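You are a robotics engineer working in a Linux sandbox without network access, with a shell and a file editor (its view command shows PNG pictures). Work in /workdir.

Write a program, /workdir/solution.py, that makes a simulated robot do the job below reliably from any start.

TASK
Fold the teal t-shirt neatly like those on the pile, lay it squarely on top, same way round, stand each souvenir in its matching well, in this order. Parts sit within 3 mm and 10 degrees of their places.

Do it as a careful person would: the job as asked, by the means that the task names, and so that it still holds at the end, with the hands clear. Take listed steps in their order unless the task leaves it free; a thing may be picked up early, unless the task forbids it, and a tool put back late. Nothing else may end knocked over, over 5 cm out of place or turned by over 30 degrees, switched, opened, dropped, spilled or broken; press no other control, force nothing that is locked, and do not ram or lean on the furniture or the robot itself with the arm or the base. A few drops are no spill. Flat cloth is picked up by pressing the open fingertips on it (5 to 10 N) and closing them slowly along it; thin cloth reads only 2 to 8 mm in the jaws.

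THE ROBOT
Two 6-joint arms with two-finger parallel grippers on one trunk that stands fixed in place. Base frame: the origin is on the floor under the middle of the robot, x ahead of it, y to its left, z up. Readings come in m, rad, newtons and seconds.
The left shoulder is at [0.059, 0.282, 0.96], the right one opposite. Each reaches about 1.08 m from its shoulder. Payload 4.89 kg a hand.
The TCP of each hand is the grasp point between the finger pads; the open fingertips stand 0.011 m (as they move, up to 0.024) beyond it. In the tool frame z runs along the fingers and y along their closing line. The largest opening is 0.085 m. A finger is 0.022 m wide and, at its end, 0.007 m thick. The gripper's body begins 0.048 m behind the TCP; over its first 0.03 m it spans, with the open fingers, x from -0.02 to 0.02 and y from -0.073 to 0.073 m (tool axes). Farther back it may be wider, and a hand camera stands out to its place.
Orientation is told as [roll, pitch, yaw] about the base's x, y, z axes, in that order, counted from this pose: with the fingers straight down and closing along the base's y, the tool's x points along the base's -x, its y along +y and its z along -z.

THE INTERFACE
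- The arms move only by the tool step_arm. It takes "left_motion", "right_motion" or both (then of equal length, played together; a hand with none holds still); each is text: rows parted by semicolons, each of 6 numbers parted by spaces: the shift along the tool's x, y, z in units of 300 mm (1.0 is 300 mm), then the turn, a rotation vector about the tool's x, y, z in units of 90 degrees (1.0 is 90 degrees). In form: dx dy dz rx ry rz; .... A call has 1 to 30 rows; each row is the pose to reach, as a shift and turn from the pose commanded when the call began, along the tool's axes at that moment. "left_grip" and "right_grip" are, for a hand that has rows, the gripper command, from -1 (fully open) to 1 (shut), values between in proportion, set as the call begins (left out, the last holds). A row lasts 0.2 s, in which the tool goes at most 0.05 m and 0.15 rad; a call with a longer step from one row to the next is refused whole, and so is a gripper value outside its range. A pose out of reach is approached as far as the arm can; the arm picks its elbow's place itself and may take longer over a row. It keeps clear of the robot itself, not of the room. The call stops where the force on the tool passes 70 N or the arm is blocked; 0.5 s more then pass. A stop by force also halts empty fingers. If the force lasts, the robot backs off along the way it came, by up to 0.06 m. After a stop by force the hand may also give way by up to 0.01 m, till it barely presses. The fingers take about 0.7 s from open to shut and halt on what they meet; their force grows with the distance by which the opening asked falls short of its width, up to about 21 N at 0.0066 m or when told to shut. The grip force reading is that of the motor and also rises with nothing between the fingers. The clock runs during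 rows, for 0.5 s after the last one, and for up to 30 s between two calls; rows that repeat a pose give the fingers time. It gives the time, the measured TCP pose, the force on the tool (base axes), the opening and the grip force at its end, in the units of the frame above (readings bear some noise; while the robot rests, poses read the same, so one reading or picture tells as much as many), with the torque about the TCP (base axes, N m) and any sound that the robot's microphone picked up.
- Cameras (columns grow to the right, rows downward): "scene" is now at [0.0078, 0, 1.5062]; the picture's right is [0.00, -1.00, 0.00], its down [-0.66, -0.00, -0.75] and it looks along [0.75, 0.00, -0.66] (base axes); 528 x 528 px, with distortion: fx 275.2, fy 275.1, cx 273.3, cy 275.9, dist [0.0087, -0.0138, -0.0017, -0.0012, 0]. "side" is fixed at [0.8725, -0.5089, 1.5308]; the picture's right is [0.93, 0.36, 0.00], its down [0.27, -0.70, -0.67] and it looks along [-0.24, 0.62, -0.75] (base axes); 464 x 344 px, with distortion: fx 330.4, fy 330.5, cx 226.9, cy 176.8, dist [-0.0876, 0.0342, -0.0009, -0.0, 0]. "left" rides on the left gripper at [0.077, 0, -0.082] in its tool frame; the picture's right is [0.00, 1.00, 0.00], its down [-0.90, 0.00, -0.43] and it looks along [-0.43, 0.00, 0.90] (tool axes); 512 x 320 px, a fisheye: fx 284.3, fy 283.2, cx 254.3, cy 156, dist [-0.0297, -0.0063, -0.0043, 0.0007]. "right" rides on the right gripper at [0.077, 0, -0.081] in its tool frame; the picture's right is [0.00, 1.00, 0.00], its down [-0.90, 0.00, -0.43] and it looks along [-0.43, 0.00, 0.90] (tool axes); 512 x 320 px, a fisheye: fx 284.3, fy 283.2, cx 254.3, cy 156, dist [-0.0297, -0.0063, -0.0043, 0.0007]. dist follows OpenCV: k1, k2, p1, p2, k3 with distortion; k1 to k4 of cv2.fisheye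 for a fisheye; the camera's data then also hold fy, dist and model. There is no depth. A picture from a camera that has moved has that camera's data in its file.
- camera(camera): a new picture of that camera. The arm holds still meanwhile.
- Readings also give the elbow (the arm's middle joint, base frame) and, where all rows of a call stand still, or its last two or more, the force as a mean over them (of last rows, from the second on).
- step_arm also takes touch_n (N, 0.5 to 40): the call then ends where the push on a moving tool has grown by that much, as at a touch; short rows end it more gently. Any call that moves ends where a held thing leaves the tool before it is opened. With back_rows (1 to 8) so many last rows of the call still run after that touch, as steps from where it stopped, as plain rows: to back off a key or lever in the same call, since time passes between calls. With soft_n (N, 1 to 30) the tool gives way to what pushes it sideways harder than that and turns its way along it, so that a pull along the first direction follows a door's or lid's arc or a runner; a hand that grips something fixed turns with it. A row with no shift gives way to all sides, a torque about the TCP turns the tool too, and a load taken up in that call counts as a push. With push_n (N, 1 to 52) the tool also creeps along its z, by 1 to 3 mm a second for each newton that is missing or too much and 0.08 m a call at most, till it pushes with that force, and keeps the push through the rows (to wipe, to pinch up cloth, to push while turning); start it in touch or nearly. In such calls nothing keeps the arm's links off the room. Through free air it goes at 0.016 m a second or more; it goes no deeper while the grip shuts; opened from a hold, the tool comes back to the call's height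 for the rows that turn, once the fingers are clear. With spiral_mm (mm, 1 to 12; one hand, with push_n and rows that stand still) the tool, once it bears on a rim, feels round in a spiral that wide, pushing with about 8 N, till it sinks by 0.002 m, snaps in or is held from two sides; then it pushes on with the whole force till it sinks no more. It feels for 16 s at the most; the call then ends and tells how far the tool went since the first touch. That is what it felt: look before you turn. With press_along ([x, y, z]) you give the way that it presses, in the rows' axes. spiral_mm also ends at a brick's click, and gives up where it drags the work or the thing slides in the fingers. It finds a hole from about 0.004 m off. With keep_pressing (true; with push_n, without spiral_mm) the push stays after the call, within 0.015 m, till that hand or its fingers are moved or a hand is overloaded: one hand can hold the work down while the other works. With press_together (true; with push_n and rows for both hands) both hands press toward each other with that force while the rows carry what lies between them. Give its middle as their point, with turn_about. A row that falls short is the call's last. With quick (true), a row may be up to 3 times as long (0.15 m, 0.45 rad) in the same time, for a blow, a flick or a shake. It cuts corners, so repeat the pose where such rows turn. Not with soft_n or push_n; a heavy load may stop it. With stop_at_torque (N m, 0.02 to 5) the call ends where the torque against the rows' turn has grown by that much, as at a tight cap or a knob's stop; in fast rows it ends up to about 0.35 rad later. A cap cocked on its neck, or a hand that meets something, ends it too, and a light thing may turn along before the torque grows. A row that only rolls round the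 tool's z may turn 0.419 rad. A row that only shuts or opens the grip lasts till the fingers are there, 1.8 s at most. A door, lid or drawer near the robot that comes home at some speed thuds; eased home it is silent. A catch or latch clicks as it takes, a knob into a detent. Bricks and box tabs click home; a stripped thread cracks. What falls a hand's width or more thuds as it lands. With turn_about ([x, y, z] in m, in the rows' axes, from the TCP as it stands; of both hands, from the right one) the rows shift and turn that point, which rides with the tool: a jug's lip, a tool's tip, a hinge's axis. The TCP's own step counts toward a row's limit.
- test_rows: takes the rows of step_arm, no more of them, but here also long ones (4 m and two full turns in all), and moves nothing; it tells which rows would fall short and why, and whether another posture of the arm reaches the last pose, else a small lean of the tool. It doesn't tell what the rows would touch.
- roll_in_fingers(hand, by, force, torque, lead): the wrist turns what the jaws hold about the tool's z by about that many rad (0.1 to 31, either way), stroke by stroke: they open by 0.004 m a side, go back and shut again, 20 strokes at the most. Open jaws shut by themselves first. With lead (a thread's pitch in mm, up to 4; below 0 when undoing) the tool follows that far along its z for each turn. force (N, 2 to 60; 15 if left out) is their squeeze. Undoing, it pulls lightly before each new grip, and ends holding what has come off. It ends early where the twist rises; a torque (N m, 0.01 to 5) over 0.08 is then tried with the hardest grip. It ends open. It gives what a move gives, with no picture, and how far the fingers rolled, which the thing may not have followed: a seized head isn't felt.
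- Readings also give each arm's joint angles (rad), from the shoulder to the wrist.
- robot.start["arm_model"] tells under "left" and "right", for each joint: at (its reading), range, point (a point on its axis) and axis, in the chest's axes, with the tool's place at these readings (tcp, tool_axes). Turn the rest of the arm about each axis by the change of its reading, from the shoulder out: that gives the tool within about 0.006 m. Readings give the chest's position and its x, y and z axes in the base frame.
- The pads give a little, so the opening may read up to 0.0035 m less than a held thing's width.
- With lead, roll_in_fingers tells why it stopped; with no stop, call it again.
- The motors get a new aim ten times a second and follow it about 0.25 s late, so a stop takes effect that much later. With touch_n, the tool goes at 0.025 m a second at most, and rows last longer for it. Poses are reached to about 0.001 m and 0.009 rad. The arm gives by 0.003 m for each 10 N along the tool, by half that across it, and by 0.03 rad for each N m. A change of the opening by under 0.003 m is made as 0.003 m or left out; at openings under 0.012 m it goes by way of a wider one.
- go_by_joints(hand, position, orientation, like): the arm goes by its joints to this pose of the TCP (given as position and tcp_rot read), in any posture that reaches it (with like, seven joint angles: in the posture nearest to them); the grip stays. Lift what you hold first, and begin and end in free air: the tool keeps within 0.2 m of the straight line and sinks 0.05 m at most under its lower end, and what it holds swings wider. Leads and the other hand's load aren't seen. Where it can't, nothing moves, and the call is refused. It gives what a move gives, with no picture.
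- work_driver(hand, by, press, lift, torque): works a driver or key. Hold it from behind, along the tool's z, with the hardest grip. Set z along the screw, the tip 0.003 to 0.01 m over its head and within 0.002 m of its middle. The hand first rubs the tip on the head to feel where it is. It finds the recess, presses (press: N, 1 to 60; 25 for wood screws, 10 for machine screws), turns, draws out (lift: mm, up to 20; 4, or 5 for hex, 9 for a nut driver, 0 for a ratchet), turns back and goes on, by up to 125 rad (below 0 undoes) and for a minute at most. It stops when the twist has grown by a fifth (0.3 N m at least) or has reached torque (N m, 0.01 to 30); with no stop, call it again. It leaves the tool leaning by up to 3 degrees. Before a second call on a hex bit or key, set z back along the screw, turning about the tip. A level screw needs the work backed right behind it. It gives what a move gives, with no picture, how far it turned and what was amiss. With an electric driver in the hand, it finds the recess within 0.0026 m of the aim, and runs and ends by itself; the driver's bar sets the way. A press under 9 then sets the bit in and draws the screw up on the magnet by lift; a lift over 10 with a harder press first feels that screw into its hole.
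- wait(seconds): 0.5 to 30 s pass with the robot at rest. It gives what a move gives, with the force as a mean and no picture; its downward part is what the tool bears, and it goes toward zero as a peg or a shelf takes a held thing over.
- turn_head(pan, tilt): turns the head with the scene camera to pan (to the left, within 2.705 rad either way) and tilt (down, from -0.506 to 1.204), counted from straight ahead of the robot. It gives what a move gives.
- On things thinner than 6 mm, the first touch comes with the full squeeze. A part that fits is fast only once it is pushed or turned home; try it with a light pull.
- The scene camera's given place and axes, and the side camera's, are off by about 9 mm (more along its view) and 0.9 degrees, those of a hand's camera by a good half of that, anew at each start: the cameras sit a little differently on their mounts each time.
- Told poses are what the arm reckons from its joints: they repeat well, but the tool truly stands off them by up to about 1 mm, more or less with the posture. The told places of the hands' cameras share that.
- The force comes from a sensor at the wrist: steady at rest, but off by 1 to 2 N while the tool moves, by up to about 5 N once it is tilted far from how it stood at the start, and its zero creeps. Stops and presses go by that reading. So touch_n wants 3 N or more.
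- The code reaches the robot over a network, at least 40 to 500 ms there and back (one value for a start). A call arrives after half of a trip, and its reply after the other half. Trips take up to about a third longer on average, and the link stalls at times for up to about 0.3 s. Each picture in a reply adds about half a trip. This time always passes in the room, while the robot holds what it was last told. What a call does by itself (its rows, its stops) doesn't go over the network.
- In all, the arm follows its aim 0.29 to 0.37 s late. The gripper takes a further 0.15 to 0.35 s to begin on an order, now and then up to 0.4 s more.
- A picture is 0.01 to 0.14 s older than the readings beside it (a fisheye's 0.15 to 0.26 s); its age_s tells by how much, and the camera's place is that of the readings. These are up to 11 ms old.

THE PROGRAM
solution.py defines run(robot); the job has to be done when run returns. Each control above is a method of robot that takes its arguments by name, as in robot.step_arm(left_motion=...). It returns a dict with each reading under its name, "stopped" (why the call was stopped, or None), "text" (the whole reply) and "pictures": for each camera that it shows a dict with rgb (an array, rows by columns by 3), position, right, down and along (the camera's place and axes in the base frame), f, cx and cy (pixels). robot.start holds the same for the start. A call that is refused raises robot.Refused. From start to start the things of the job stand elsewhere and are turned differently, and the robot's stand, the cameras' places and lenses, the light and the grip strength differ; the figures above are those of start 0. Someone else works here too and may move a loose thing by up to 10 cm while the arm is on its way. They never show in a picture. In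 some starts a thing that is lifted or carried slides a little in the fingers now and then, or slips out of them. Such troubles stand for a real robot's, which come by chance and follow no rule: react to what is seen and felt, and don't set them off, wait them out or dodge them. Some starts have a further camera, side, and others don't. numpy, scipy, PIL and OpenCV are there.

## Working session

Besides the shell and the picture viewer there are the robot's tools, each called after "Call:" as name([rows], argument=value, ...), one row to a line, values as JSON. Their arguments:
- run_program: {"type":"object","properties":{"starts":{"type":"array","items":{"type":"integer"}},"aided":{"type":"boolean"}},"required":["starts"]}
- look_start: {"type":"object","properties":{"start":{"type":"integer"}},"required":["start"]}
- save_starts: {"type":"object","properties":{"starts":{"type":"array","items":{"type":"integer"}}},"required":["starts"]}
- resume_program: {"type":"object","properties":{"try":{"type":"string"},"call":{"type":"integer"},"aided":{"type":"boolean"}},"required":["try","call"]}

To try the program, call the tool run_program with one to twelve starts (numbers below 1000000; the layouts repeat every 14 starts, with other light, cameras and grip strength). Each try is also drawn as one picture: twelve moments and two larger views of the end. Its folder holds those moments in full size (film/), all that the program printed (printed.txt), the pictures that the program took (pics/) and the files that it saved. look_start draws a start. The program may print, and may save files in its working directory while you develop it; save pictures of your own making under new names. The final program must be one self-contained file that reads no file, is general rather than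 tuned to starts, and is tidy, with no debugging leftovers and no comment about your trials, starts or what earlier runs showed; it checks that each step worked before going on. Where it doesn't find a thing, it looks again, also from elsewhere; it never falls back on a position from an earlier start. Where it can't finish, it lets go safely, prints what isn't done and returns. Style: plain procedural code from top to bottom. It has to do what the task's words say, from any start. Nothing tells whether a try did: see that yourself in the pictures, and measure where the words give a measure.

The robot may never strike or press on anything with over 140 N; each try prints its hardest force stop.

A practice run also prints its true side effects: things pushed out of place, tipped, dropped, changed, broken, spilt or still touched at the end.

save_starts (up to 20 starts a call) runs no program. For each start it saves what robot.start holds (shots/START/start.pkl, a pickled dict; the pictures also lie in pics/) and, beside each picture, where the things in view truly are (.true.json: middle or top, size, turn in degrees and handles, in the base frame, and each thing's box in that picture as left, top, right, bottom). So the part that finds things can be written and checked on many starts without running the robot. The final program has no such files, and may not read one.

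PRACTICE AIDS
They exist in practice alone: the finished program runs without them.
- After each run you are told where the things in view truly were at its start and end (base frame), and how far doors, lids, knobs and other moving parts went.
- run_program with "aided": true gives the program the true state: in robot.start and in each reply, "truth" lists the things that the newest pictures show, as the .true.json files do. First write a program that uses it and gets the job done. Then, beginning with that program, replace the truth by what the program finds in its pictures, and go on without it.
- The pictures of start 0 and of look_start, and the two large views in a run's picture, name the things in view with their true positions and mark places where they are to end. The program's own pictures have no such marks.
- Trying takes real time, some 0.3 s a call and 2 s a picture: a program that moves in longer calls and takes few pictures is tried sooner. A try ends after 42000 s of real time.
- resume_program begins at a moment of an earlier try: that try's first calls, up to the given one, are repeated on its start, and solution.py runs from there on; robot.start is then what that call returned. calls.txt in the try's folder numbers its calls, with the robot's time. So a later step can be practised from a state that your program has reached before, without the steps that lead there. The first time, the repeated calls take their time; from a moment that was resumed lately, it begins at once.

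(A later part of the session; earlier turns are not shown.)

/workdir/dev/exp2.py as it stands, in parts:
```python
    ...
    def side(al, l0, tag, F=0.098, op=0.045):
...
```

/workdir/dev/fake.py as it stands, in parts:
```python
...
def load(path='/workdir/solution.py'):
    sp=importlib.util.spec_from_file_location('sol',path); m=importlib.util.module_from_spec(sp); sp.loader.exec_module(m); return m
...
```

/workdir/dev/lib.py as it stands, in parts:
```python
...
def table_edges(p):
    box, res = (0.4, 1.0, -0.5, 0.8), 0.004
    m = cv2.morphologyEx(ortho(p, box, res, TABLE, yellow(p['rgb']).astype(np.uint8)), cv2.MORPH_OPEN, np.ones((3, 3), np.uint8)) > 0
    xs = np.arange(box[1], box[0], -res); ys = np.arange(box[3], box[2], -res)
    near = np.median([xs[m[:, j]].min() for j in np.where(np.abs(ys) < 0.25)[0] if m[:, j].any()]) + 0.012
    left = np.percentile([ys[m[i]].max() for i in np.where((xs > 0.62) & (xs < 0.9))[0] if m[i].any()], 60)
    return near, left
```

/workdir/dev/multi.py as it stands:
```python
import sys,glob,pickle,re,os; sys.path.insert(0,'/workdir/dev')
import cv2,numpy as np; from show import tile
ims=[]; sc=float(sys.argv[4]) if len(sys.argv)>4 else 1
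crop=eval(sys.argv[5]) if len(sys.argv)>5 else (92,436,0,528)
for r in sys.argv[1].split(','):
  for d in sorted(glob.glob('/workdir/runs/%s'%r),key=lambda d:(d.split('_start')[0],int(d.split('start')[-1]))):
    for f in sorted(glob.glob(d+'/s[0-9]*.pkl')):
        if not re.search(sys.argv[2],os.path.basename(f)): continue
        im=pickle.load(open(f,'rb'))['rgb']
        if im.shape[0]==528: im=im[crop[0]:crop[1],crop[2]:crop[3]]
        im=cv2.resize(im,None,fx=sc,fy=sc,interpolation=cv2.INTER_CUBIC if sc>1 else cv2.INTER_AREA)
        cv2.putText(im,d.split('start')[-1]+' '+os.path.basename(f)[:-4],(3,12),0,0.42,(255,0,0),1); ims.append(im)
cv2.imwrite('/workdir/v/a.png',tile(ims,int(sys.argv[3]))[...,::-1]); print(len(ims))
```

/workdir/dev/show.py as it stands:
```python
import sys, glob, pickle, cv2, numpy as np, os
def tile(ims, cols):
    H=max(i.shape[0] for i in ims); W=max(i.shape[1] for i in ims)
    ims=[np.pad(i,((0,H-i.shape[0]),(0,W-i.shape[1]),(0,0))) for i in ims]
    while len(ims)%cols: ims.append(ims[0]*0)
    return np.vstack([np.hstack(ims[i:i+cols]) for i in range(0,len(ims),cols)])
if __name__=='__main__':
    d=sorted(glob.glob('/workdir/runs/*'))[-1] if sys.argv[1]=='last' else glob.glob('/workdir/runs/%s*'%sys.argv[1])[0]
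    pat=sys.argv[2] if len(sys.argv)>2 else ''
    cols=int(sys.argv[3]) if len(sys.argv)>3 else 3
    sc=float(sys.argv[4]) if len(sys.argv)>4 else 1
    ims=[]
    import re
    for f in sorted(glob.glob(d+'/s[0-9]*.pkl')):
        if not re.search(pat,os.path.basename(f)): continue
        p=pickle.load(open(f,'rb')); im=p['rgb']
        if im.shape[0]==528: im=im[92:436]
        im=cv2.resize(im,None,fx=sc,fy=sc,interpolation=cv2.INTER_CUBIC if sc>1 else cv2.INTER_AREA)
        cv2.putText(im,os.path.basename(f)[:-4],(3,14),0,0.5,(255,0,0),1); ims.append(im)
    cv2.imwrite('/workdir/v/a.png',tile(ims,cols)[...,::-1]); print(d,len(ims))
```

View /workdir/v/a.png

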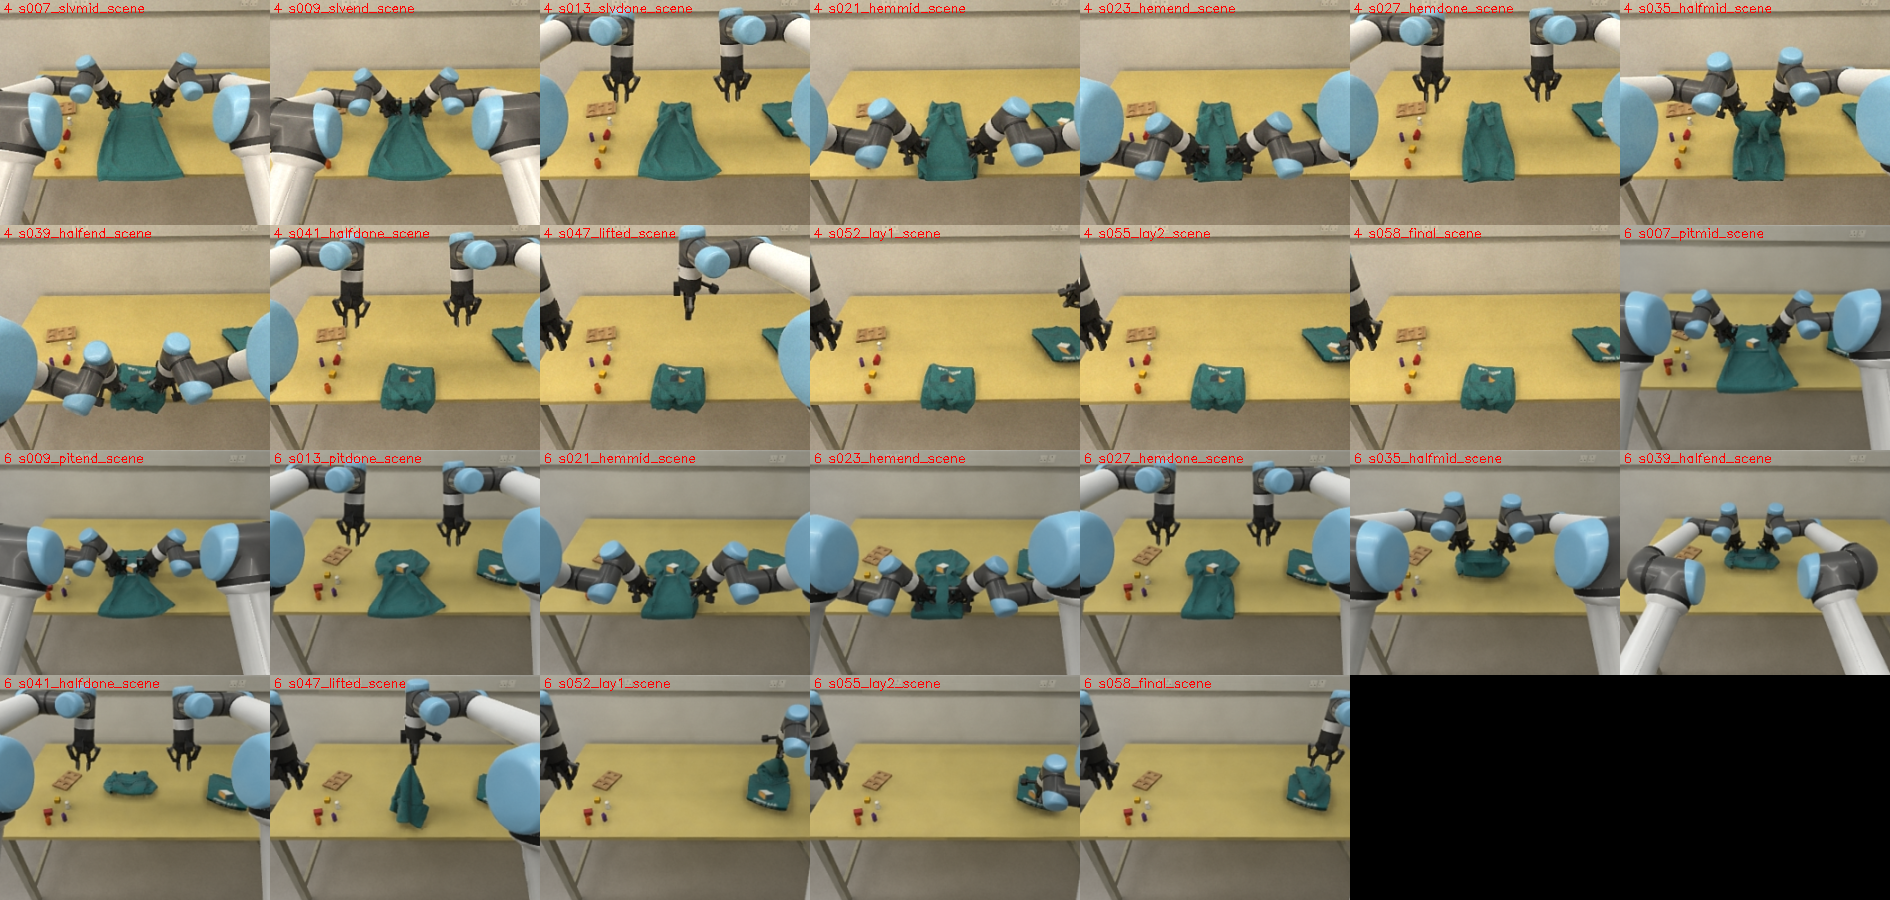

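```bash
cd /workdir; python3 dev/multi.py 006_start0,006_start9 's00[1-9]_(survey|hover|held_cube)' 4 0.95; python3 - <<'E'
import sys,pickle; sys.path.insert(0,'/workdir/dev')
from lib import *
import json
for k in range(14):
    s=pickle.load(open(f'/workdir/shots/{k}/start.pkl','rb'))
    print(k,np.round(table_edges(s['pictures']['scene']),3),list(s['pictures']), s['left_position'], s['right_position'], s['head pan, tilt'] if 'head pan, tilt' in s else '')
print(list(s.keys())); print({k:v for k,v in s['pictures']['left'].items() if k!='rgb'})
E
```

```text
14
0 [0.576 0.616] ['scene', 'right', 'left', 'side'] [0.5346, 0.2801, 1.096] [0.5468, -0.1251, 1.0978] [0.0, 0.719]
1 [0.6   0.572] ['scene', 'right', 'left', 'side'] [0.6668, 0.3319, 1.0654] [0.5442, -0.2407, 1.1014] [-0.03, 0.724]
2 [0.552 0.504] ['scene', 'right', 'left', 'side'] [0.5821, 0.1539, 1.0446] [0.5197, -0.3221, 1.0027] [-0.187, 0.607]
3 [0.556 0.488] ['scene', 'right', 'left', 'side'] [0.556, 0.2117, 1.0798] [0.6394, -0.2094, 1.0869] [-0.176, 0.796]
4 [0.548 0.584] ['scene', 'right', 'left', 'side'] [0.683, 0.2988, 1.0646] [0.5307, -0.1825, 1.0096] [-0.021, 0.784]
5 [0.572 0.6  ] ['scene', 'right', 'left', 'side'] [0.5193, 0.2115, 1.0515] [0.5569, -0.2353, 1.0639] [-0.084, 0.756]
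6 [0.576 0.608] ['scene', 'right', 'left', 'side'] [0.5957, 0.304, 1.0106] [0.5356, -0.1648, 1.098] [0.079, 0.684]
7 [0.576 0.464] ['scene', 'right', 'left', 'side'] [0.5092, 0.2344, 1.0887] [0.6069, -0.2416, 1.056] [-0.028, 0.833]
8 [0.548 0.596] ['scene', 'right', 'left', 'side'] [0.6646, 0.2964, 1.0265] [0.6735, -0.2811, 1.053] [-0.065, 0.761]
9 [0.572 0.682] ['scene', 'right', 'left', 'side'] [0.629, 0.3694, 1.0731] [0.6287, -0.2316, 1.0463] [-0.059, 0.606]
10 [0.564 0.508] ['scene', 'right', 'left', 'side'] [0.5397, 0.1531, 1.051] [0.607, -0.3446, 1.0058] [-0.229, 0.92]
11 [0.564 0.424] ['scene', 'right', 'left', 'side'] [0.6048, 0.1574, 1.107] [0.6312, -0.441, 1.0557] [-0.257, 0.764]
12 [0.576 0.616] ['scene', 'right', 'left', 'side'] [0.5083, 0.2359, 1.0577] [0.5394, -0.152, 1.0451] [0.035, 0.871]
13 [0.556 0.628] ['scene', 'right', 'left', 'side'] [0.6633, 0.3338, 1.0936] [0.5971, -0.2037, 1.0378] [0.084, 0.581]
['stopped', 'text', 't', 'left_position', 'left_tcp_rot', 'left_force', 'left_ft_torque', 'left_grip_width', 'left_gripper_force', 'left_joint angles', 'left_elbow', 'right_position', 'right_tcp_rot', 'right_force', 'right_ft_torque', 'right_grip_width', 'right_gripper_force', 'right_joint angles', 'right_elbow', 'chest position', 'chest axes', 'head pan, tilt', 'pictures', 'arm_model']
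{'position': array([0.5873, 0.3331, 1.1748]), 'right': array([-0.0014,  1.    ,  0.0024]), 'down': array([9.030e-01, 3.000e-04, 4.295e-01]), 'along': array([ 0.4295,  0.0028, -0.903 ]), 'f': 284.3, 'cx': 254.3, 'cy': 156.0, 'fy': 283.2, 'dist': array([-0.0297, -0.0063, -0.0043,  0.0007]), 'model': 'fisheye', 'age_s': 0.165}
```

View /workdir/v/a.png

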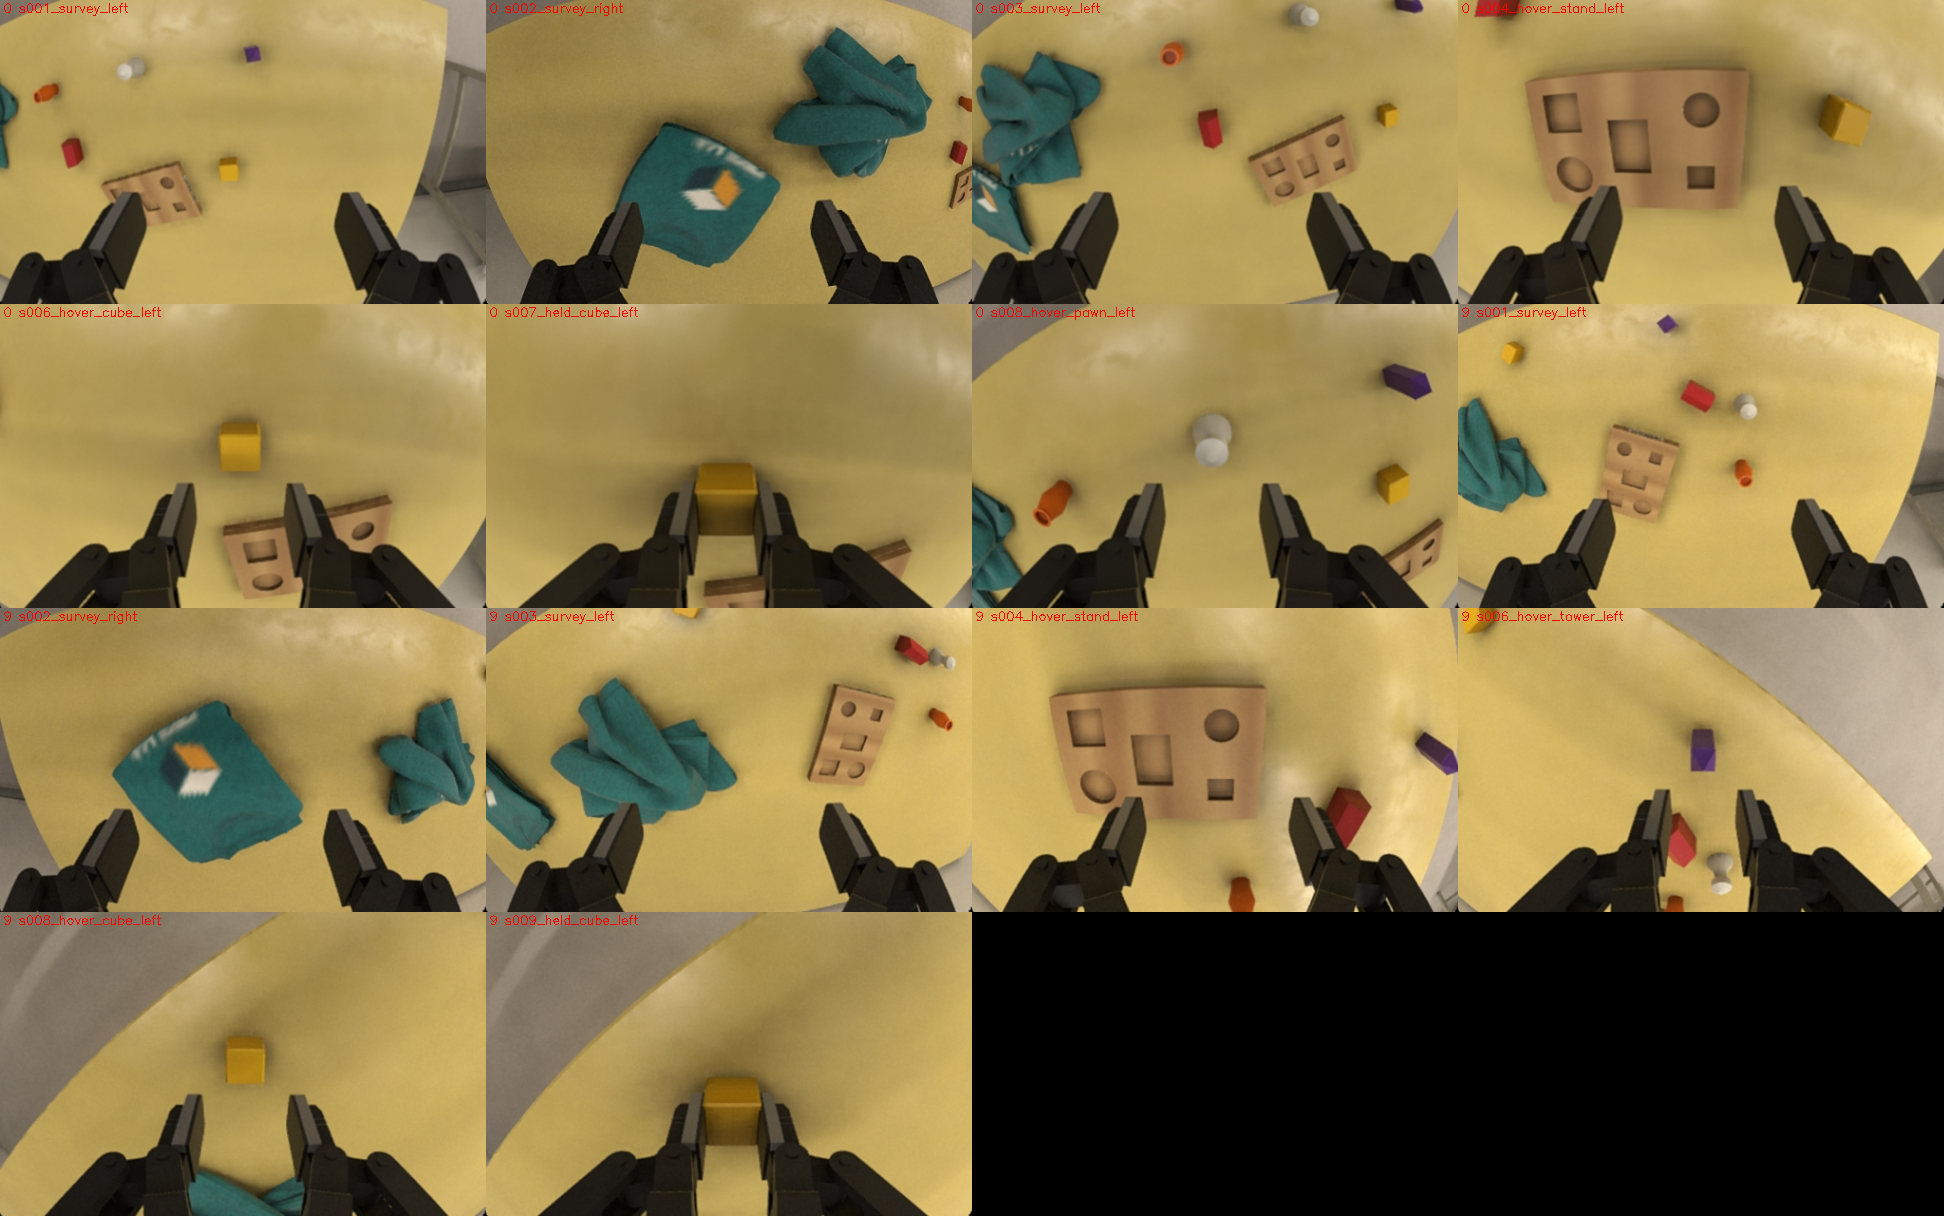

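```bash
mkdir -p /workdir/src; cd /workdir; cat > src/a_base.py <<'E'
"""Fold the teal t-shirt, lay it on the pile and stand the souvenirs in their wells.

The middle of the table is cleared first. The shirt is opened out by its corners, laid face down
and folded with both hands. The pile is slid within reach of both hands for the packet, then pile
and stand go back where they were and the souvenirs are set into their wells.
"""
import cv2
import numpy as np
from scipy.optimize import least_squares
from scipy.spatial.transform import Rotation

HANDS = ('left', 'right')
OTHER = {'left': 'right', 'right': 'left'}
SIDE = {'left': 1, 'right': -1}
AHEAD, LEFT, UP = np.eye(3)
FINGERS_DOWN = np.diag([-1.0, 1.0, -1.0])
WIDE = 0.085
TABLE = 0.74

state = {}


class Setback(Exception):
    """A step did not work out."""


# ---------------------------------------------------------------- geometry

def vec(*values):
    return np.array(values, float)


def unit(v):
    return np.asarray(v, float) / max(np.linalg.norm(v), 1e-12)


def dist(a, b):
    """Distance as seen from above."""
    return float(np.hypot(a[0] - b[0], a[1] - b[1]))


def level(p, z):
    return vec(p[0], p[1], z)


def heading(angle):
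    return vec(np.cos(angle), np.sin(angle), 0)


def bearing(v):
    return float(np.arctan2(v[1], v[0]))


def wrap(angle, period=2 * np.pi):
    return (angle + period / 2) % period - period / 2


def spin(rotvec):
    return Rotation.from_rotvec(np.asarray(rotvec, float)).as_matrix()


def angle_between(a, b):
    return Rotation.from_matrix(a.T @ b).magnitude()


def down(yaw=0.0, tilt=0.0, roll=0.0):
    """Tool axes with the fingers down, tilted toward the heading `yaw` and closing across it."""
    return Rotation.from_euler('xyz', [roll, -tilt, yaw]).as_matrix() @ FINGERS_DOWN


def blend(a, b, share):
    turn = Rotation.from_matrix(a[1].T @ b[1]).as_rotvec()
    return a[0] + (b[0] - a[0]) * share, a[1] @ spin(turn * share)


def tip_depth(opening):
    """How far the fingertips stand beyond the TCP."""
    return 0.024 - 0.013 * (opening / WIDE) ** 2


def tips_at(point, axes, opening=0.0):
    """The tool pose that puts the fingertips at a point."""
    return np.asarray(point, float) - axes[:, 2] * tip_depth(opening), axes


# ---------------------------------------------------------------- reach

def arm_base(hand):
    return vec(0.06, 0.42 * SIDE[hand], 0.96)


def outward(hand, p):
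    return bearing(np.asarray(p) - arm_base(hand))


def posture(hand, p, axes):
    """Stretch of the two long links and the three wrist angles, with the elbow up."""
    s, z = -SIDE[hand], axes[:, 2]
    wrist = np.asarray(p) - 0.242 * z - arm_base(hand)
    swing = bearing(wrist) - np.arcsin(np.clip(s * 0.134 / np.hypot(wrist[0], wrist[1]), -1, 1))
    u, v = heading(swing), heading(swing + np.pi / 2)
    link = unit(np.cross(z, v))
    x, y = (wrist - 0.1 * link) @ u, wrist[2] - 0.1 * link[2]
    stretch = np.hypot(x, y)
    elbow = np.arccos(np.clip((stretch ** 2 - 0.425 ** 2 - 0.392 ** 2) / (2 * 0.425 * 0.392), -1, 1))
    shoulder = np.arctan2(x, y) - np.arctan2(0.392 * np.sin(elbow), 0.425 + 0.392 * np.cos(elbow))
    pitch = shoulder + elbow + np.arctan2(link[2], link @ u)
    roll = s * np.arctan2(np.cross(link, -axes[:, 0]) @ z, link @ -axes[:, 0])
    return stretch, pitch, np.arccos(np.clip(s * z @ v, -1, 1)), roll


def reachable(hand, p, axes, limit=0.806):
    stretch, pitch, bend, roll = posture(hand, p, axes)
    return 0.2 < stretch < limit and -1.05 < pitch < 4.65 and 0.3 < bend < 2.84 and abs(roll) < 2.95


def raised(hand, pose, z):
    """The pose lifted toward the height z as far as the arm reaches."""
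    for height in np.arange(z, pose[0][2], -0.01):
        if posture(hand, level(pose[0], height), pose[1])[0] < 0.809:
            return level(pose[0], height), pose[1]
    return pose


def leaning(hand, tip, yaw, least=0.0, rise=0.04):
    """Tool axes for a fingertip place, tilted outward no more than the reach demands."""
    toward = np.cross(heading(outward(hand, tip)), UP)
    for tilt in np.arange(least, 1.3, 0.04):
        axes = spin(toward * tilt) @ down(yaw)
        if reachable(hand, tips_at(tip + UP * rise, axes)[0], axes):
            break
    return axes


# ---------------------------------------------------------------- motion

def call(control, **arguments):
    reply = getattr(state['robot'], control)(**arguments)
    if 'left_position' in reply:
        state['reading'] = reply
    return reply


def measured(hand):
    roll, pitch, yaw = state['reading'][hand + '_tcp_rot']
    return np.array(state['reading'][hand + '_position']), down(yaw, -pitch, roll)


def opening(hand):
    return state['reading'][hand + '_grip_width']


def force(hand):
    return np.array(state['reading'][hand + '_force'])


def aim(hand):
    """The pose that the hand was last sent to."""
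    return state['aim'][hand]


def play(paths, grips=None, **options):
    """One call of step_arm through the given poses. Tells whether it ran to its end."""
    for hand, path in paths.items():
        origin, axes = aim(hand)
        rows = [np.r_[axes.T @ (p - origin) / 0.3, Rotation.from_matrix(axes.T @ r).as_rotvec() / (np.pi / 2)]
                for p, r in path]
        options[hand + '_motion'] = ';'.join(' '.join('%.5f' % value for value in row) for row in rows)
        if grips and hand in grips:
            options[hand + '_grip'] = float(np.clip(1 - 2 * grips[hand] / WIDE, -1, 1))
    reply = call('step_arm', **options)
    done = not reply['stopped']
    for hand, path in paths.items():
        here = measured(hand)
        there = np.linalg.norm(here[0] - path[-1][0]) < 0.007 and angle_between(here[1], path[-1][1]) < 0.04
        state['aim'][hand] = path[-1] if there and not reply['stopped'] and 'push_n' not in options else here
        done = done and (there or 'push_n' in options)
    check_reply(reply, paths, done)  #D
    return done


def move(ways, speed=0.2, turn=0.7, grips=None, settle=0, **options):
    """Move hands together through poses (hand -> pose or list of poses), in m/s and rad/s."""
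    ways = {hand: way if isinstance(way, list) else [way] for hand, way in ways.items()}
    paths = {hand: [aim(hand)] for hand in ways}
    for goals in zip(*ways.values()):
        legs = [(paths[hand][-1], goal) for hand, goal in zip(ways, goals)]
        seconds = max(max(np.linalg.norm(b[0] - a[0]) / speed, angle_between(a[1], b[1]) / turn) for a, b in legs)
        rows = int(np.ceil(seconds / 0.2 - 1e-4))
        for hand, (a, b) in zip(ways, legs):
            paths[hand] += [blend(a, b, (k + 1) / rows) for k in range(rows)]
    paths = {hand: (path[1:] or path) + path[-1:] * settle for hand, path in paths.items()}
    if speed > 0.24 or turn > 0.74:
        options['quick'] = True
    for first in range(0, len(next(iter(paths.values()))), 30):
        if not play({hand: path[first:first + 30] for hand, path in paths.items()}, grips, **options):
            return False
        grips = None
    return True


def grip(grips, rows=3):
    return play({hand: [aim(hand)] * rows for hand in grips}, grips)


def travel(goals, height=0.86, grips=None, speed=0.35, settle=0):
    """Take hands to poses by going up, across and down, never rolling a wrist through its stop."""
    ways = {}
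    for hand, goal in goals.items():
        start, end = raised(hand, aim(hand), height), raised(hand, goal, height)
        middle = blend(start, end, 0.5)
        rolls = [posture(hand, *blend(start, end, s))[3] for s in np.linspace(0, 1, 12)]
        if np.abs(np.diff(rolls)).max() > 2.0:
            middle = middle[0], middle[1] @ spin(UP * np.pi)
        ways[hand] = [start, within_reach(hand, middle), end, goal]
    return move(ways, speed, 1.3, grips, settle)


def within_reach(hand, pose):
    """The pose drawn back toward the arm's base until the arm reaches it."""
    p, axes = pose
    while posture(hand, p, axes)[0] > 0.81 and dist(p, arm_base(hand)) > 0.5:
        p = p - heading(outward(hand, p)) * 0.01
    return p, axes


def rest_pose(hand):
    return vec(0.55, 0.42 * SIDE[hand], 1.03), down()

E
cat > src/b_vision.py <<'E'

# ---------------------------------------------------------------- cameras

def photo(camera):
    """A new picture, with a hand camera's place corrected and the colours prepared."""
    picture = dict(call('camera', camera=camera)['pictures'][camera])
    keep(camera, picture)  #D
    return prepared(camera, picture, measured(camera) if camera in HANDS else None)


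def prepared(camera, picture, tool):
    picture['axes'] = np.c_[picture['right'], picture['down'], picture['along']]
    picture['tool'] = tool
    if camera in state['mount']:
        picture = remounted(picture, state['mount'][camera])
    logs = np.log(cv2.GaussianBlur(picture['rgb'].astype(np.float32), (0, 0), 0.8) + 6)
    red, blue, light = logs[..., 0] - logs[..., 1], logs[..., 2] - logs[..., 1], logs[..., 1]
    table = (blue < -0.3) & (blue > -0.85) & (red > -0.05) & (red < 0.3) & (light > 4.2)
    if table.sum() > 3000 or camera not in state['table_colour']:
        state['table_colour'][camera] = [np.median(channel[table]) for channel in (red, blue, light)]
    picture['red'], picture['blue'], picture['light'] = (
        channel - base for channel, base in zip((red, blue, light), state['table_colour'][camera]))
    return picture


def remounted(picture, error):
    """The picture's data with the camera shifted and turned on its hand."""
    tool = picture['tool'][1]
    return dict(picture, position=picture['position'] + tool @ error[:3], axes=spin(tool @ error[3:]) @ picture['axes'])


def project(picture, points):
    """Pixels of points."""
    x, y, z = np.moveaxis((np.asarray(points, float) - picture['position']) @ picture['axes'], -1, 0)
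    k = picture['dist']
    if picture['model'] == 'fisheye':
        r = np.maximum(np.hypot(x, y), 1e-9)
        t = np.minimum(np.arctan2(r, z), 1.5)
        scale = t * np.polyval([k[3], k[2], k[1], k[0], 1], t * t) / r
        u, v = x * scale, y * scale
    else:
        x, y = x / np.maximum(z, 1e-3), y / np.maximum(z, 1e-3)
        r2 = np.minimum(x * x + y * y, 3.0)
        scale = np.polyval([k[4], k[1], k[0], 1], r2)
        u = x * scale + 2 * k[2] * x * y + k[3] * (r2 + 2 * x * x)
        v = y * scale + k[2] * (r2 + 2 * y * y) + 2 * k[3] * x * y
    return np.stack([picture['f'] * u + picture['cx'], picture['fy'] * v + picture['cy']], -1)


def rays(picture, pixels):
    """Directions of view of pixels."""
    pixels = np.asarray(pixels, float).reshape(-1, 2)
    flat = (pixels - [picture['cx'], picture['cy']]) / [picture['f'], picture['fy']]
    k = np.asarray(picture['dist'], float)
    if picture['model'] == 'fisheye':
        t = r = np.maximum(np.linalg.norm(flat, axis=1), 1e-9)
        for _ in range(8):
            t = r / np.polyval([k[3], k[2], k[1], k[0], 1], t * t)
        local = np.c_[flat * (np.sin(t) / r)[:, None], np.cos(t)]
    else:
        local = np.c_[cv2.undistortPoints(flat[:, None], np.eye(3), k)[:, 0], np.ones(len(flat))]
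        local /= np.linalg.norm(local, axis=1)[:, None]
    return local @ picture['axes'].T


def on_level(picture, pixels, z):
    """Where the pixels' rays meet the level plane at the height z."""
    d = rays(picture, pixels)
    return picture['position'] + d * ((z - picture['position'][2]) / np.minimum(d[:, 2], -1e-3))[:, None]


def sample(image, pixels, outside=0.0):
    """Image values at an array of pixel places."""
    flat = pixels.reshape(-1, pixels.shape[-2], 2).astype(np.float32)
    values = cv2.remap(image.astype(np.float32), flat, None, cv2.INTER_LINEAR, borderValue=outside)
    return values.reshape(pixels.shape[:-1])


def blobs(mask, least):
    """The connected patches of a mask, largest first."""
    count, labels, stats, _ = cv2.connectedComponentsWithStats(mask.astype(np.uint8), connectivity=4)
    order = sorted(range(1, count), key=lambda i: -stats[i, 4])
    return [labels == i for i in order if stats[i, 4] >= least]


def morph(mask, operation, size):
    kernel = cv2.getStructuringElement(cv2.MORPH_ELLIPSE, (size, size))
    return cv2.morphologyEx(mask.astype(np.uint8), operation, kernel) > 0


def pixels_of(mask):
    return np.argwhere(mask)[:, ::-1].astype(float)


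def edge_fit(image, outline, start, spread, reaches, least):
    """Move an outline onto the image's dark-to-light edges.

    outline(parameters) gives pixels on the edges and pixels a little way to their light side.
    Returns the parameters and, for each outline point, whether it found its edge.
    """
    parameters = np.array(start, float)
    for reach in reaches:
        points, beside = outline(parameters)
        normals = (beside - points) / np.linalg.norm(beside - points, axis=1)[:, None]
        steps = np.arange(-reach - 1, reach + 1.01, 0.25)
        profile = sample(image, points[:, None] + normals[:, None] * steps[:, None], np.nan)
        slope = np.nan_to_num(profile[:, 8:] - profile[:, :-8])
        weight = np.maximum(slope - 0.6 * slope.max(axis=1, keepdims=True), 0)
        weight *= np.abs(steps[4:-4] - steps[4:-4][slope.argmax(axis=1), None]) < 2.5
        shift = weight @ steps[4:-4] / np.maximum(weight.sum(axis=1), 1e-9)
        seen = slope.max(axis=1) > least
        edges = points + normals * shift[:, None]

        def misses(values):
            return ((outline(values)[0] - edges) * normals).sum(axis=1)

        parameters = least_squares(lambda values: np.r_[misses(values)[seen], (values - start) / spread], parameters,
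                                   loss='cauchy', f_scale=0.25 * reach, x_scale=spread, max_nfev=12).x
    return parameters, seen & (np.abs(misses(parameters)) < 1.2)


def finger_edges(gap):
    """Points on the fingertips' outline as the hand camera sees it, and points just outside, in tool axes."""
    tip, points, beside = tip_depth(gap), [], []
    for s in (-1, 1):
        inner, outer = s * gap / 2, s * (gap / 2 + 0.007)
        edges = [((0.011, inner + s * 0.0015, tip), (0.011, outer - s * 0.0015, tip), (0, 0, 1), 6),
                 ((0.009, inner, tip), (-0.009, inner, tip), (0, 0, 1), 10),
                 ((-0.011, inner, tip - 0.003), (-0.011, inner, tip - 0.028), (-1, 0, 0), 10),
                 ((0.011, outer, tip - 0.002), (0.011, outer, tip - 0.014), (0, s, 0), 6)]
        for a, b, out, count in edges:
            points.append(np.linspace(a, b, count))
            beside.append(points[-1] + np.array(out) * 0.002)
    return np.vstack(points), np.vstack(beside)


def mount_error(picture, gap):
    """How the hand camera sits off its told place, from where it sees its own fingertips."""
    p, axes = picture['tool']
    points, beside = (p + local @ axes.T for local in finger_edges(gap))
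    image = cv2.GaussianBlur(picture['rgb'][..., 0].astype(np.float32), (0, 0), 0.6)
    shifts = np.mgrid[-36:37:2, -36:37:2].reshape(2, -1).T[:, None]
    inside = project(picture, 2 * points - beside) + shifts
    contrast = np.clip(sample(image, project(picture, beside) + shifts) - sample(image, inside), -60, 60)
    shift = shifts[contrast.sum(axis=1).argmax(), 0]
    start = np.r_[axes.T @ picture['axes'][:, :2] @ -shift * 0.12 / picture['f'], 0, 0, 0]

    def outline(error):
        moved = remounted(picture, error)
        return project(moved, points), project(moved, beside)

    return edge_fit(image, outline, start, vec(0.004, 0.004, 0.004, 0.004, 0.004, 0.004), (8, 5, 3, 2), 15)

E
cat > dev/load.py <<'E'
"""exec the src sections into one namespace for offline tests"""
import glob, pickle, os, sys, json, re, time
sys.path.insert(0, '/workdir/dev')
from show import tile
for f in sorted(glob.glob('/workdir/src/[a-y]_*.py')): exec(compile(open(f).read(), f, 'exec'))
def log(*a): pass
def reset(): state.update(mount={}, table_colour={})
def tool_of(st, h):
    r, p, y = st[h + '_tcp_rot']; return np.array(st[h + '_position']), down(y, -p, r)
def pic(f):
    p = pickle.load(open(f, 'rb')); cam = f[:-4].split('_')[-1]
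    q = prepared(cam, dict(p), tool_of(p['state'], cam) if cam in HANDS else None); q['cam'] = cam; q['file'] = f
    q['T'] = {t['name'].split()[-1] if 'folded' not in t['name'] else 'pile': t for t in (p.get('truth') or [])[::-1]}
    return q
def files(run, pat): return [f for f in sorted(glob.glob('/workdir/runs/%s/s[0-9]*.pkl' % run)) if re.search(pat, os.path.basename(f))]
def save(ims, cols): cv2.imwrite('/workdir/v/a.png', tile(ims, cols)[..., ::-1])
np.set_printoptions(precision=4, suppress=True, linewidth=170)
reset()
E
cat > dev/t7.py <<'E'
exec(open('/workdir/dev/load.py').read())
for k in range(12):
    out=[]
    for f in files('006_start%d'%k,'(survey|hover).*left')[:6]:
        p=pic(f); t=time.time(); g=p['state']['left_grip_width']; e,ok=mount_error(p,g)
        # where the TCP region appears to move
        q=remounted(p,e); P,R=p['tool']; X=P+R[:,2]*0.06
        d=on_level(q,project(p,X),X[2])[0]-X
        out.append('%.3f %.2f %s %s'%(g,ok.mean(),np.round(e[:3]*1000,1),np.round(np.degrees(e[3:]),2)))
    print(k,'%.2fs'%(time.time()-t)); print('\n'.join(out[:5]) if k<4 else '\n'.join(out[:2]))
E
python3 dev/t7.py
```

```text
0 0.04s
0.085 0.67 [-1.9 -1.1  0.6] [-0.32 -0.02  0.3 ]
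0.085 0.59 [-1.5  3.6  0.7] [ 0.02 -0.02 -0.32]
0.070 0.44 [-1.7 -0.7 -0.3] [-0.02  0.01  0.44]
0.041 0.56 [-2.   2.3 -0.7] [ 0.02 -0.02 -0.36]
0.044 0.53 [-1.8  0.8 -1.2] [-0.02 -0.02  0.37]
1 0.04s
0.085 0.50 [-0.1  3.8  1.6] [-0.03 -0.01  3.25]
0.085 0.44 [-2.9 -5.7 -4.4] [ 0.01  0.   -2.17]
0.070 0.34 [-0.2 -3.5 -4.5] [ 0.14  0.01 -1.03]
0.041 0.22 [-6.7 -3.5  6.3] [ 0.02  0.   -0.03]
0.044 0.16 [-6.7 -3.2  7.2] [ 0.   -0.   -0.02]
2 0.04s
0.085 0.70 [-5.6  0.3 -3.3] [-0.07  0.04  0.07]
0.085 0.58 [-6.8 -3.  -0.3] [-0.04 -0.03 -1.22]
0.070 0.41 [-8.8  0.5  1.5] [-0.05  0.01  0.05]
0.053 0.55 [-4.2  0.3 -4.9] [ 0.06 -0.02 -0.11]
0.042 0.53 [-4.2 -0.4 -4.8] [ 0.04 -0.01 -0.48]
3 0.04s
0.085 0.70 [ 3.3  3.3 -1.9] [ 0.15 -1.98 -0.08]
0.085 0.67 [ 2.1  3.4 -2.2] [ 0.22 -1.25 -0.06]
0.070 0.84 [ 2.2  4.4 -2.6] [ 0.33 -1.09 -0.04]
0.032 0.61 [ 1.3  1.6 -6.5] [ 0.01 -0.   -1.5 ]
0.044 0.55 [ 1.   1.5 -5. ] [-0.25 -0.01 -0.8 ]
4 0.03s
0.085 0.53 [0.7 5.8 3.1] [-0.15  0.02  0.03]
0.085 0.55 [-0.2  6.4  3.6] [-0.21  0.01  0.02]
5 0.03s
0.085 0.59 [ 4.4 -1.4  1.4] [-0.06 -0.02  0.6 ]
0.085 0.48 [ 3.9 -2.   2.2] [-0.02 -0.01  0.3 ]
6 0.04s
0.085 0.38 [3.6 2.6 3.6] [-0.14  0.03  1.88]
0.085 0.80 [ 7.3 -3.3 -4.6] [ 0.06  0.   -1.31]
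7 0.04s
0.085 0.58 [-3.8 -2.1  1.9] [-0.01 -0.03  0.66]
0.085 0.30 [-3.1 -2.   1.4] [ 0.01  0.02 -0.  ]
8 0.04s
0.085 0.56 [ 1.3 -0.8 -1.4] [-0.91 -0.03  0.34]
0.085 0.58 [-0.   2.4  2.1] [-0.74 -0.01  2.29]
9 0.03s
0.085 0.70 [ 1. -3. -3.] [ 0.04  0.03 -0.03]
0.085 0.50 [ 6.4 -4.5 -6.6] [ 0.01 -0.01 -0.02]
10 0.03s
0.085 0.75 [ 1.5  2.1 -5. ] [ 0.06 -0.03 -0.21]
0.085 0.67 [ 0.9 -0.5 -3.8] [ 0.   -0.02 -1.43]
11 0.04s
0.085 0.56 [-2.4 -3.  -6.5] [-0.09 -0.01  0.1 ]
0.085 0.67 [-3.1 -3.7 -4.4] [ 0.02 -0.01 -0.01]
```

```bash
cd /workdir; cat > dev/t8.py <<'E'
exec(open('/workdir/dev/load.py').read())
ims=[]
for k,i in ((0,0),(0,3),(3,0),(3,2),(9,0),(1,1)):
    p=pic(files('006_start%d'%k,'(survey|hover).*left')[i]); g=p['state']['left_grip_width']; e,ok=mount_error(p,g); q=remounted(p,e); P,R=p['tool']
    uv=project(q,P+finger_edges(g)[0]@R.T)
    for s in (0,1):
        w=uv[s*32:s*32+32]; o=np.round(w.mean(0))-[35,35]
        im=cv2.resize(p['rgb'][int(o[1]):int(o[1])+85,int(o[0]):int(o[0])+70],None,fx=6,fy=6,interpolation=cv2.INTER_CUBIC); im=(255*(im/255.)**0.7).astype(np.uint8)
        for a,b in zip(w,ok[s*32:]): cv2.circle(im,tuple(int(x) for x in (a-o+0.5)*6),3,(0,255,0) if b else (255,0,0),-1)
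        ims.append(im)
save(ims,4)
E
python3 dev/t8.py
```

```text
(no output)
```

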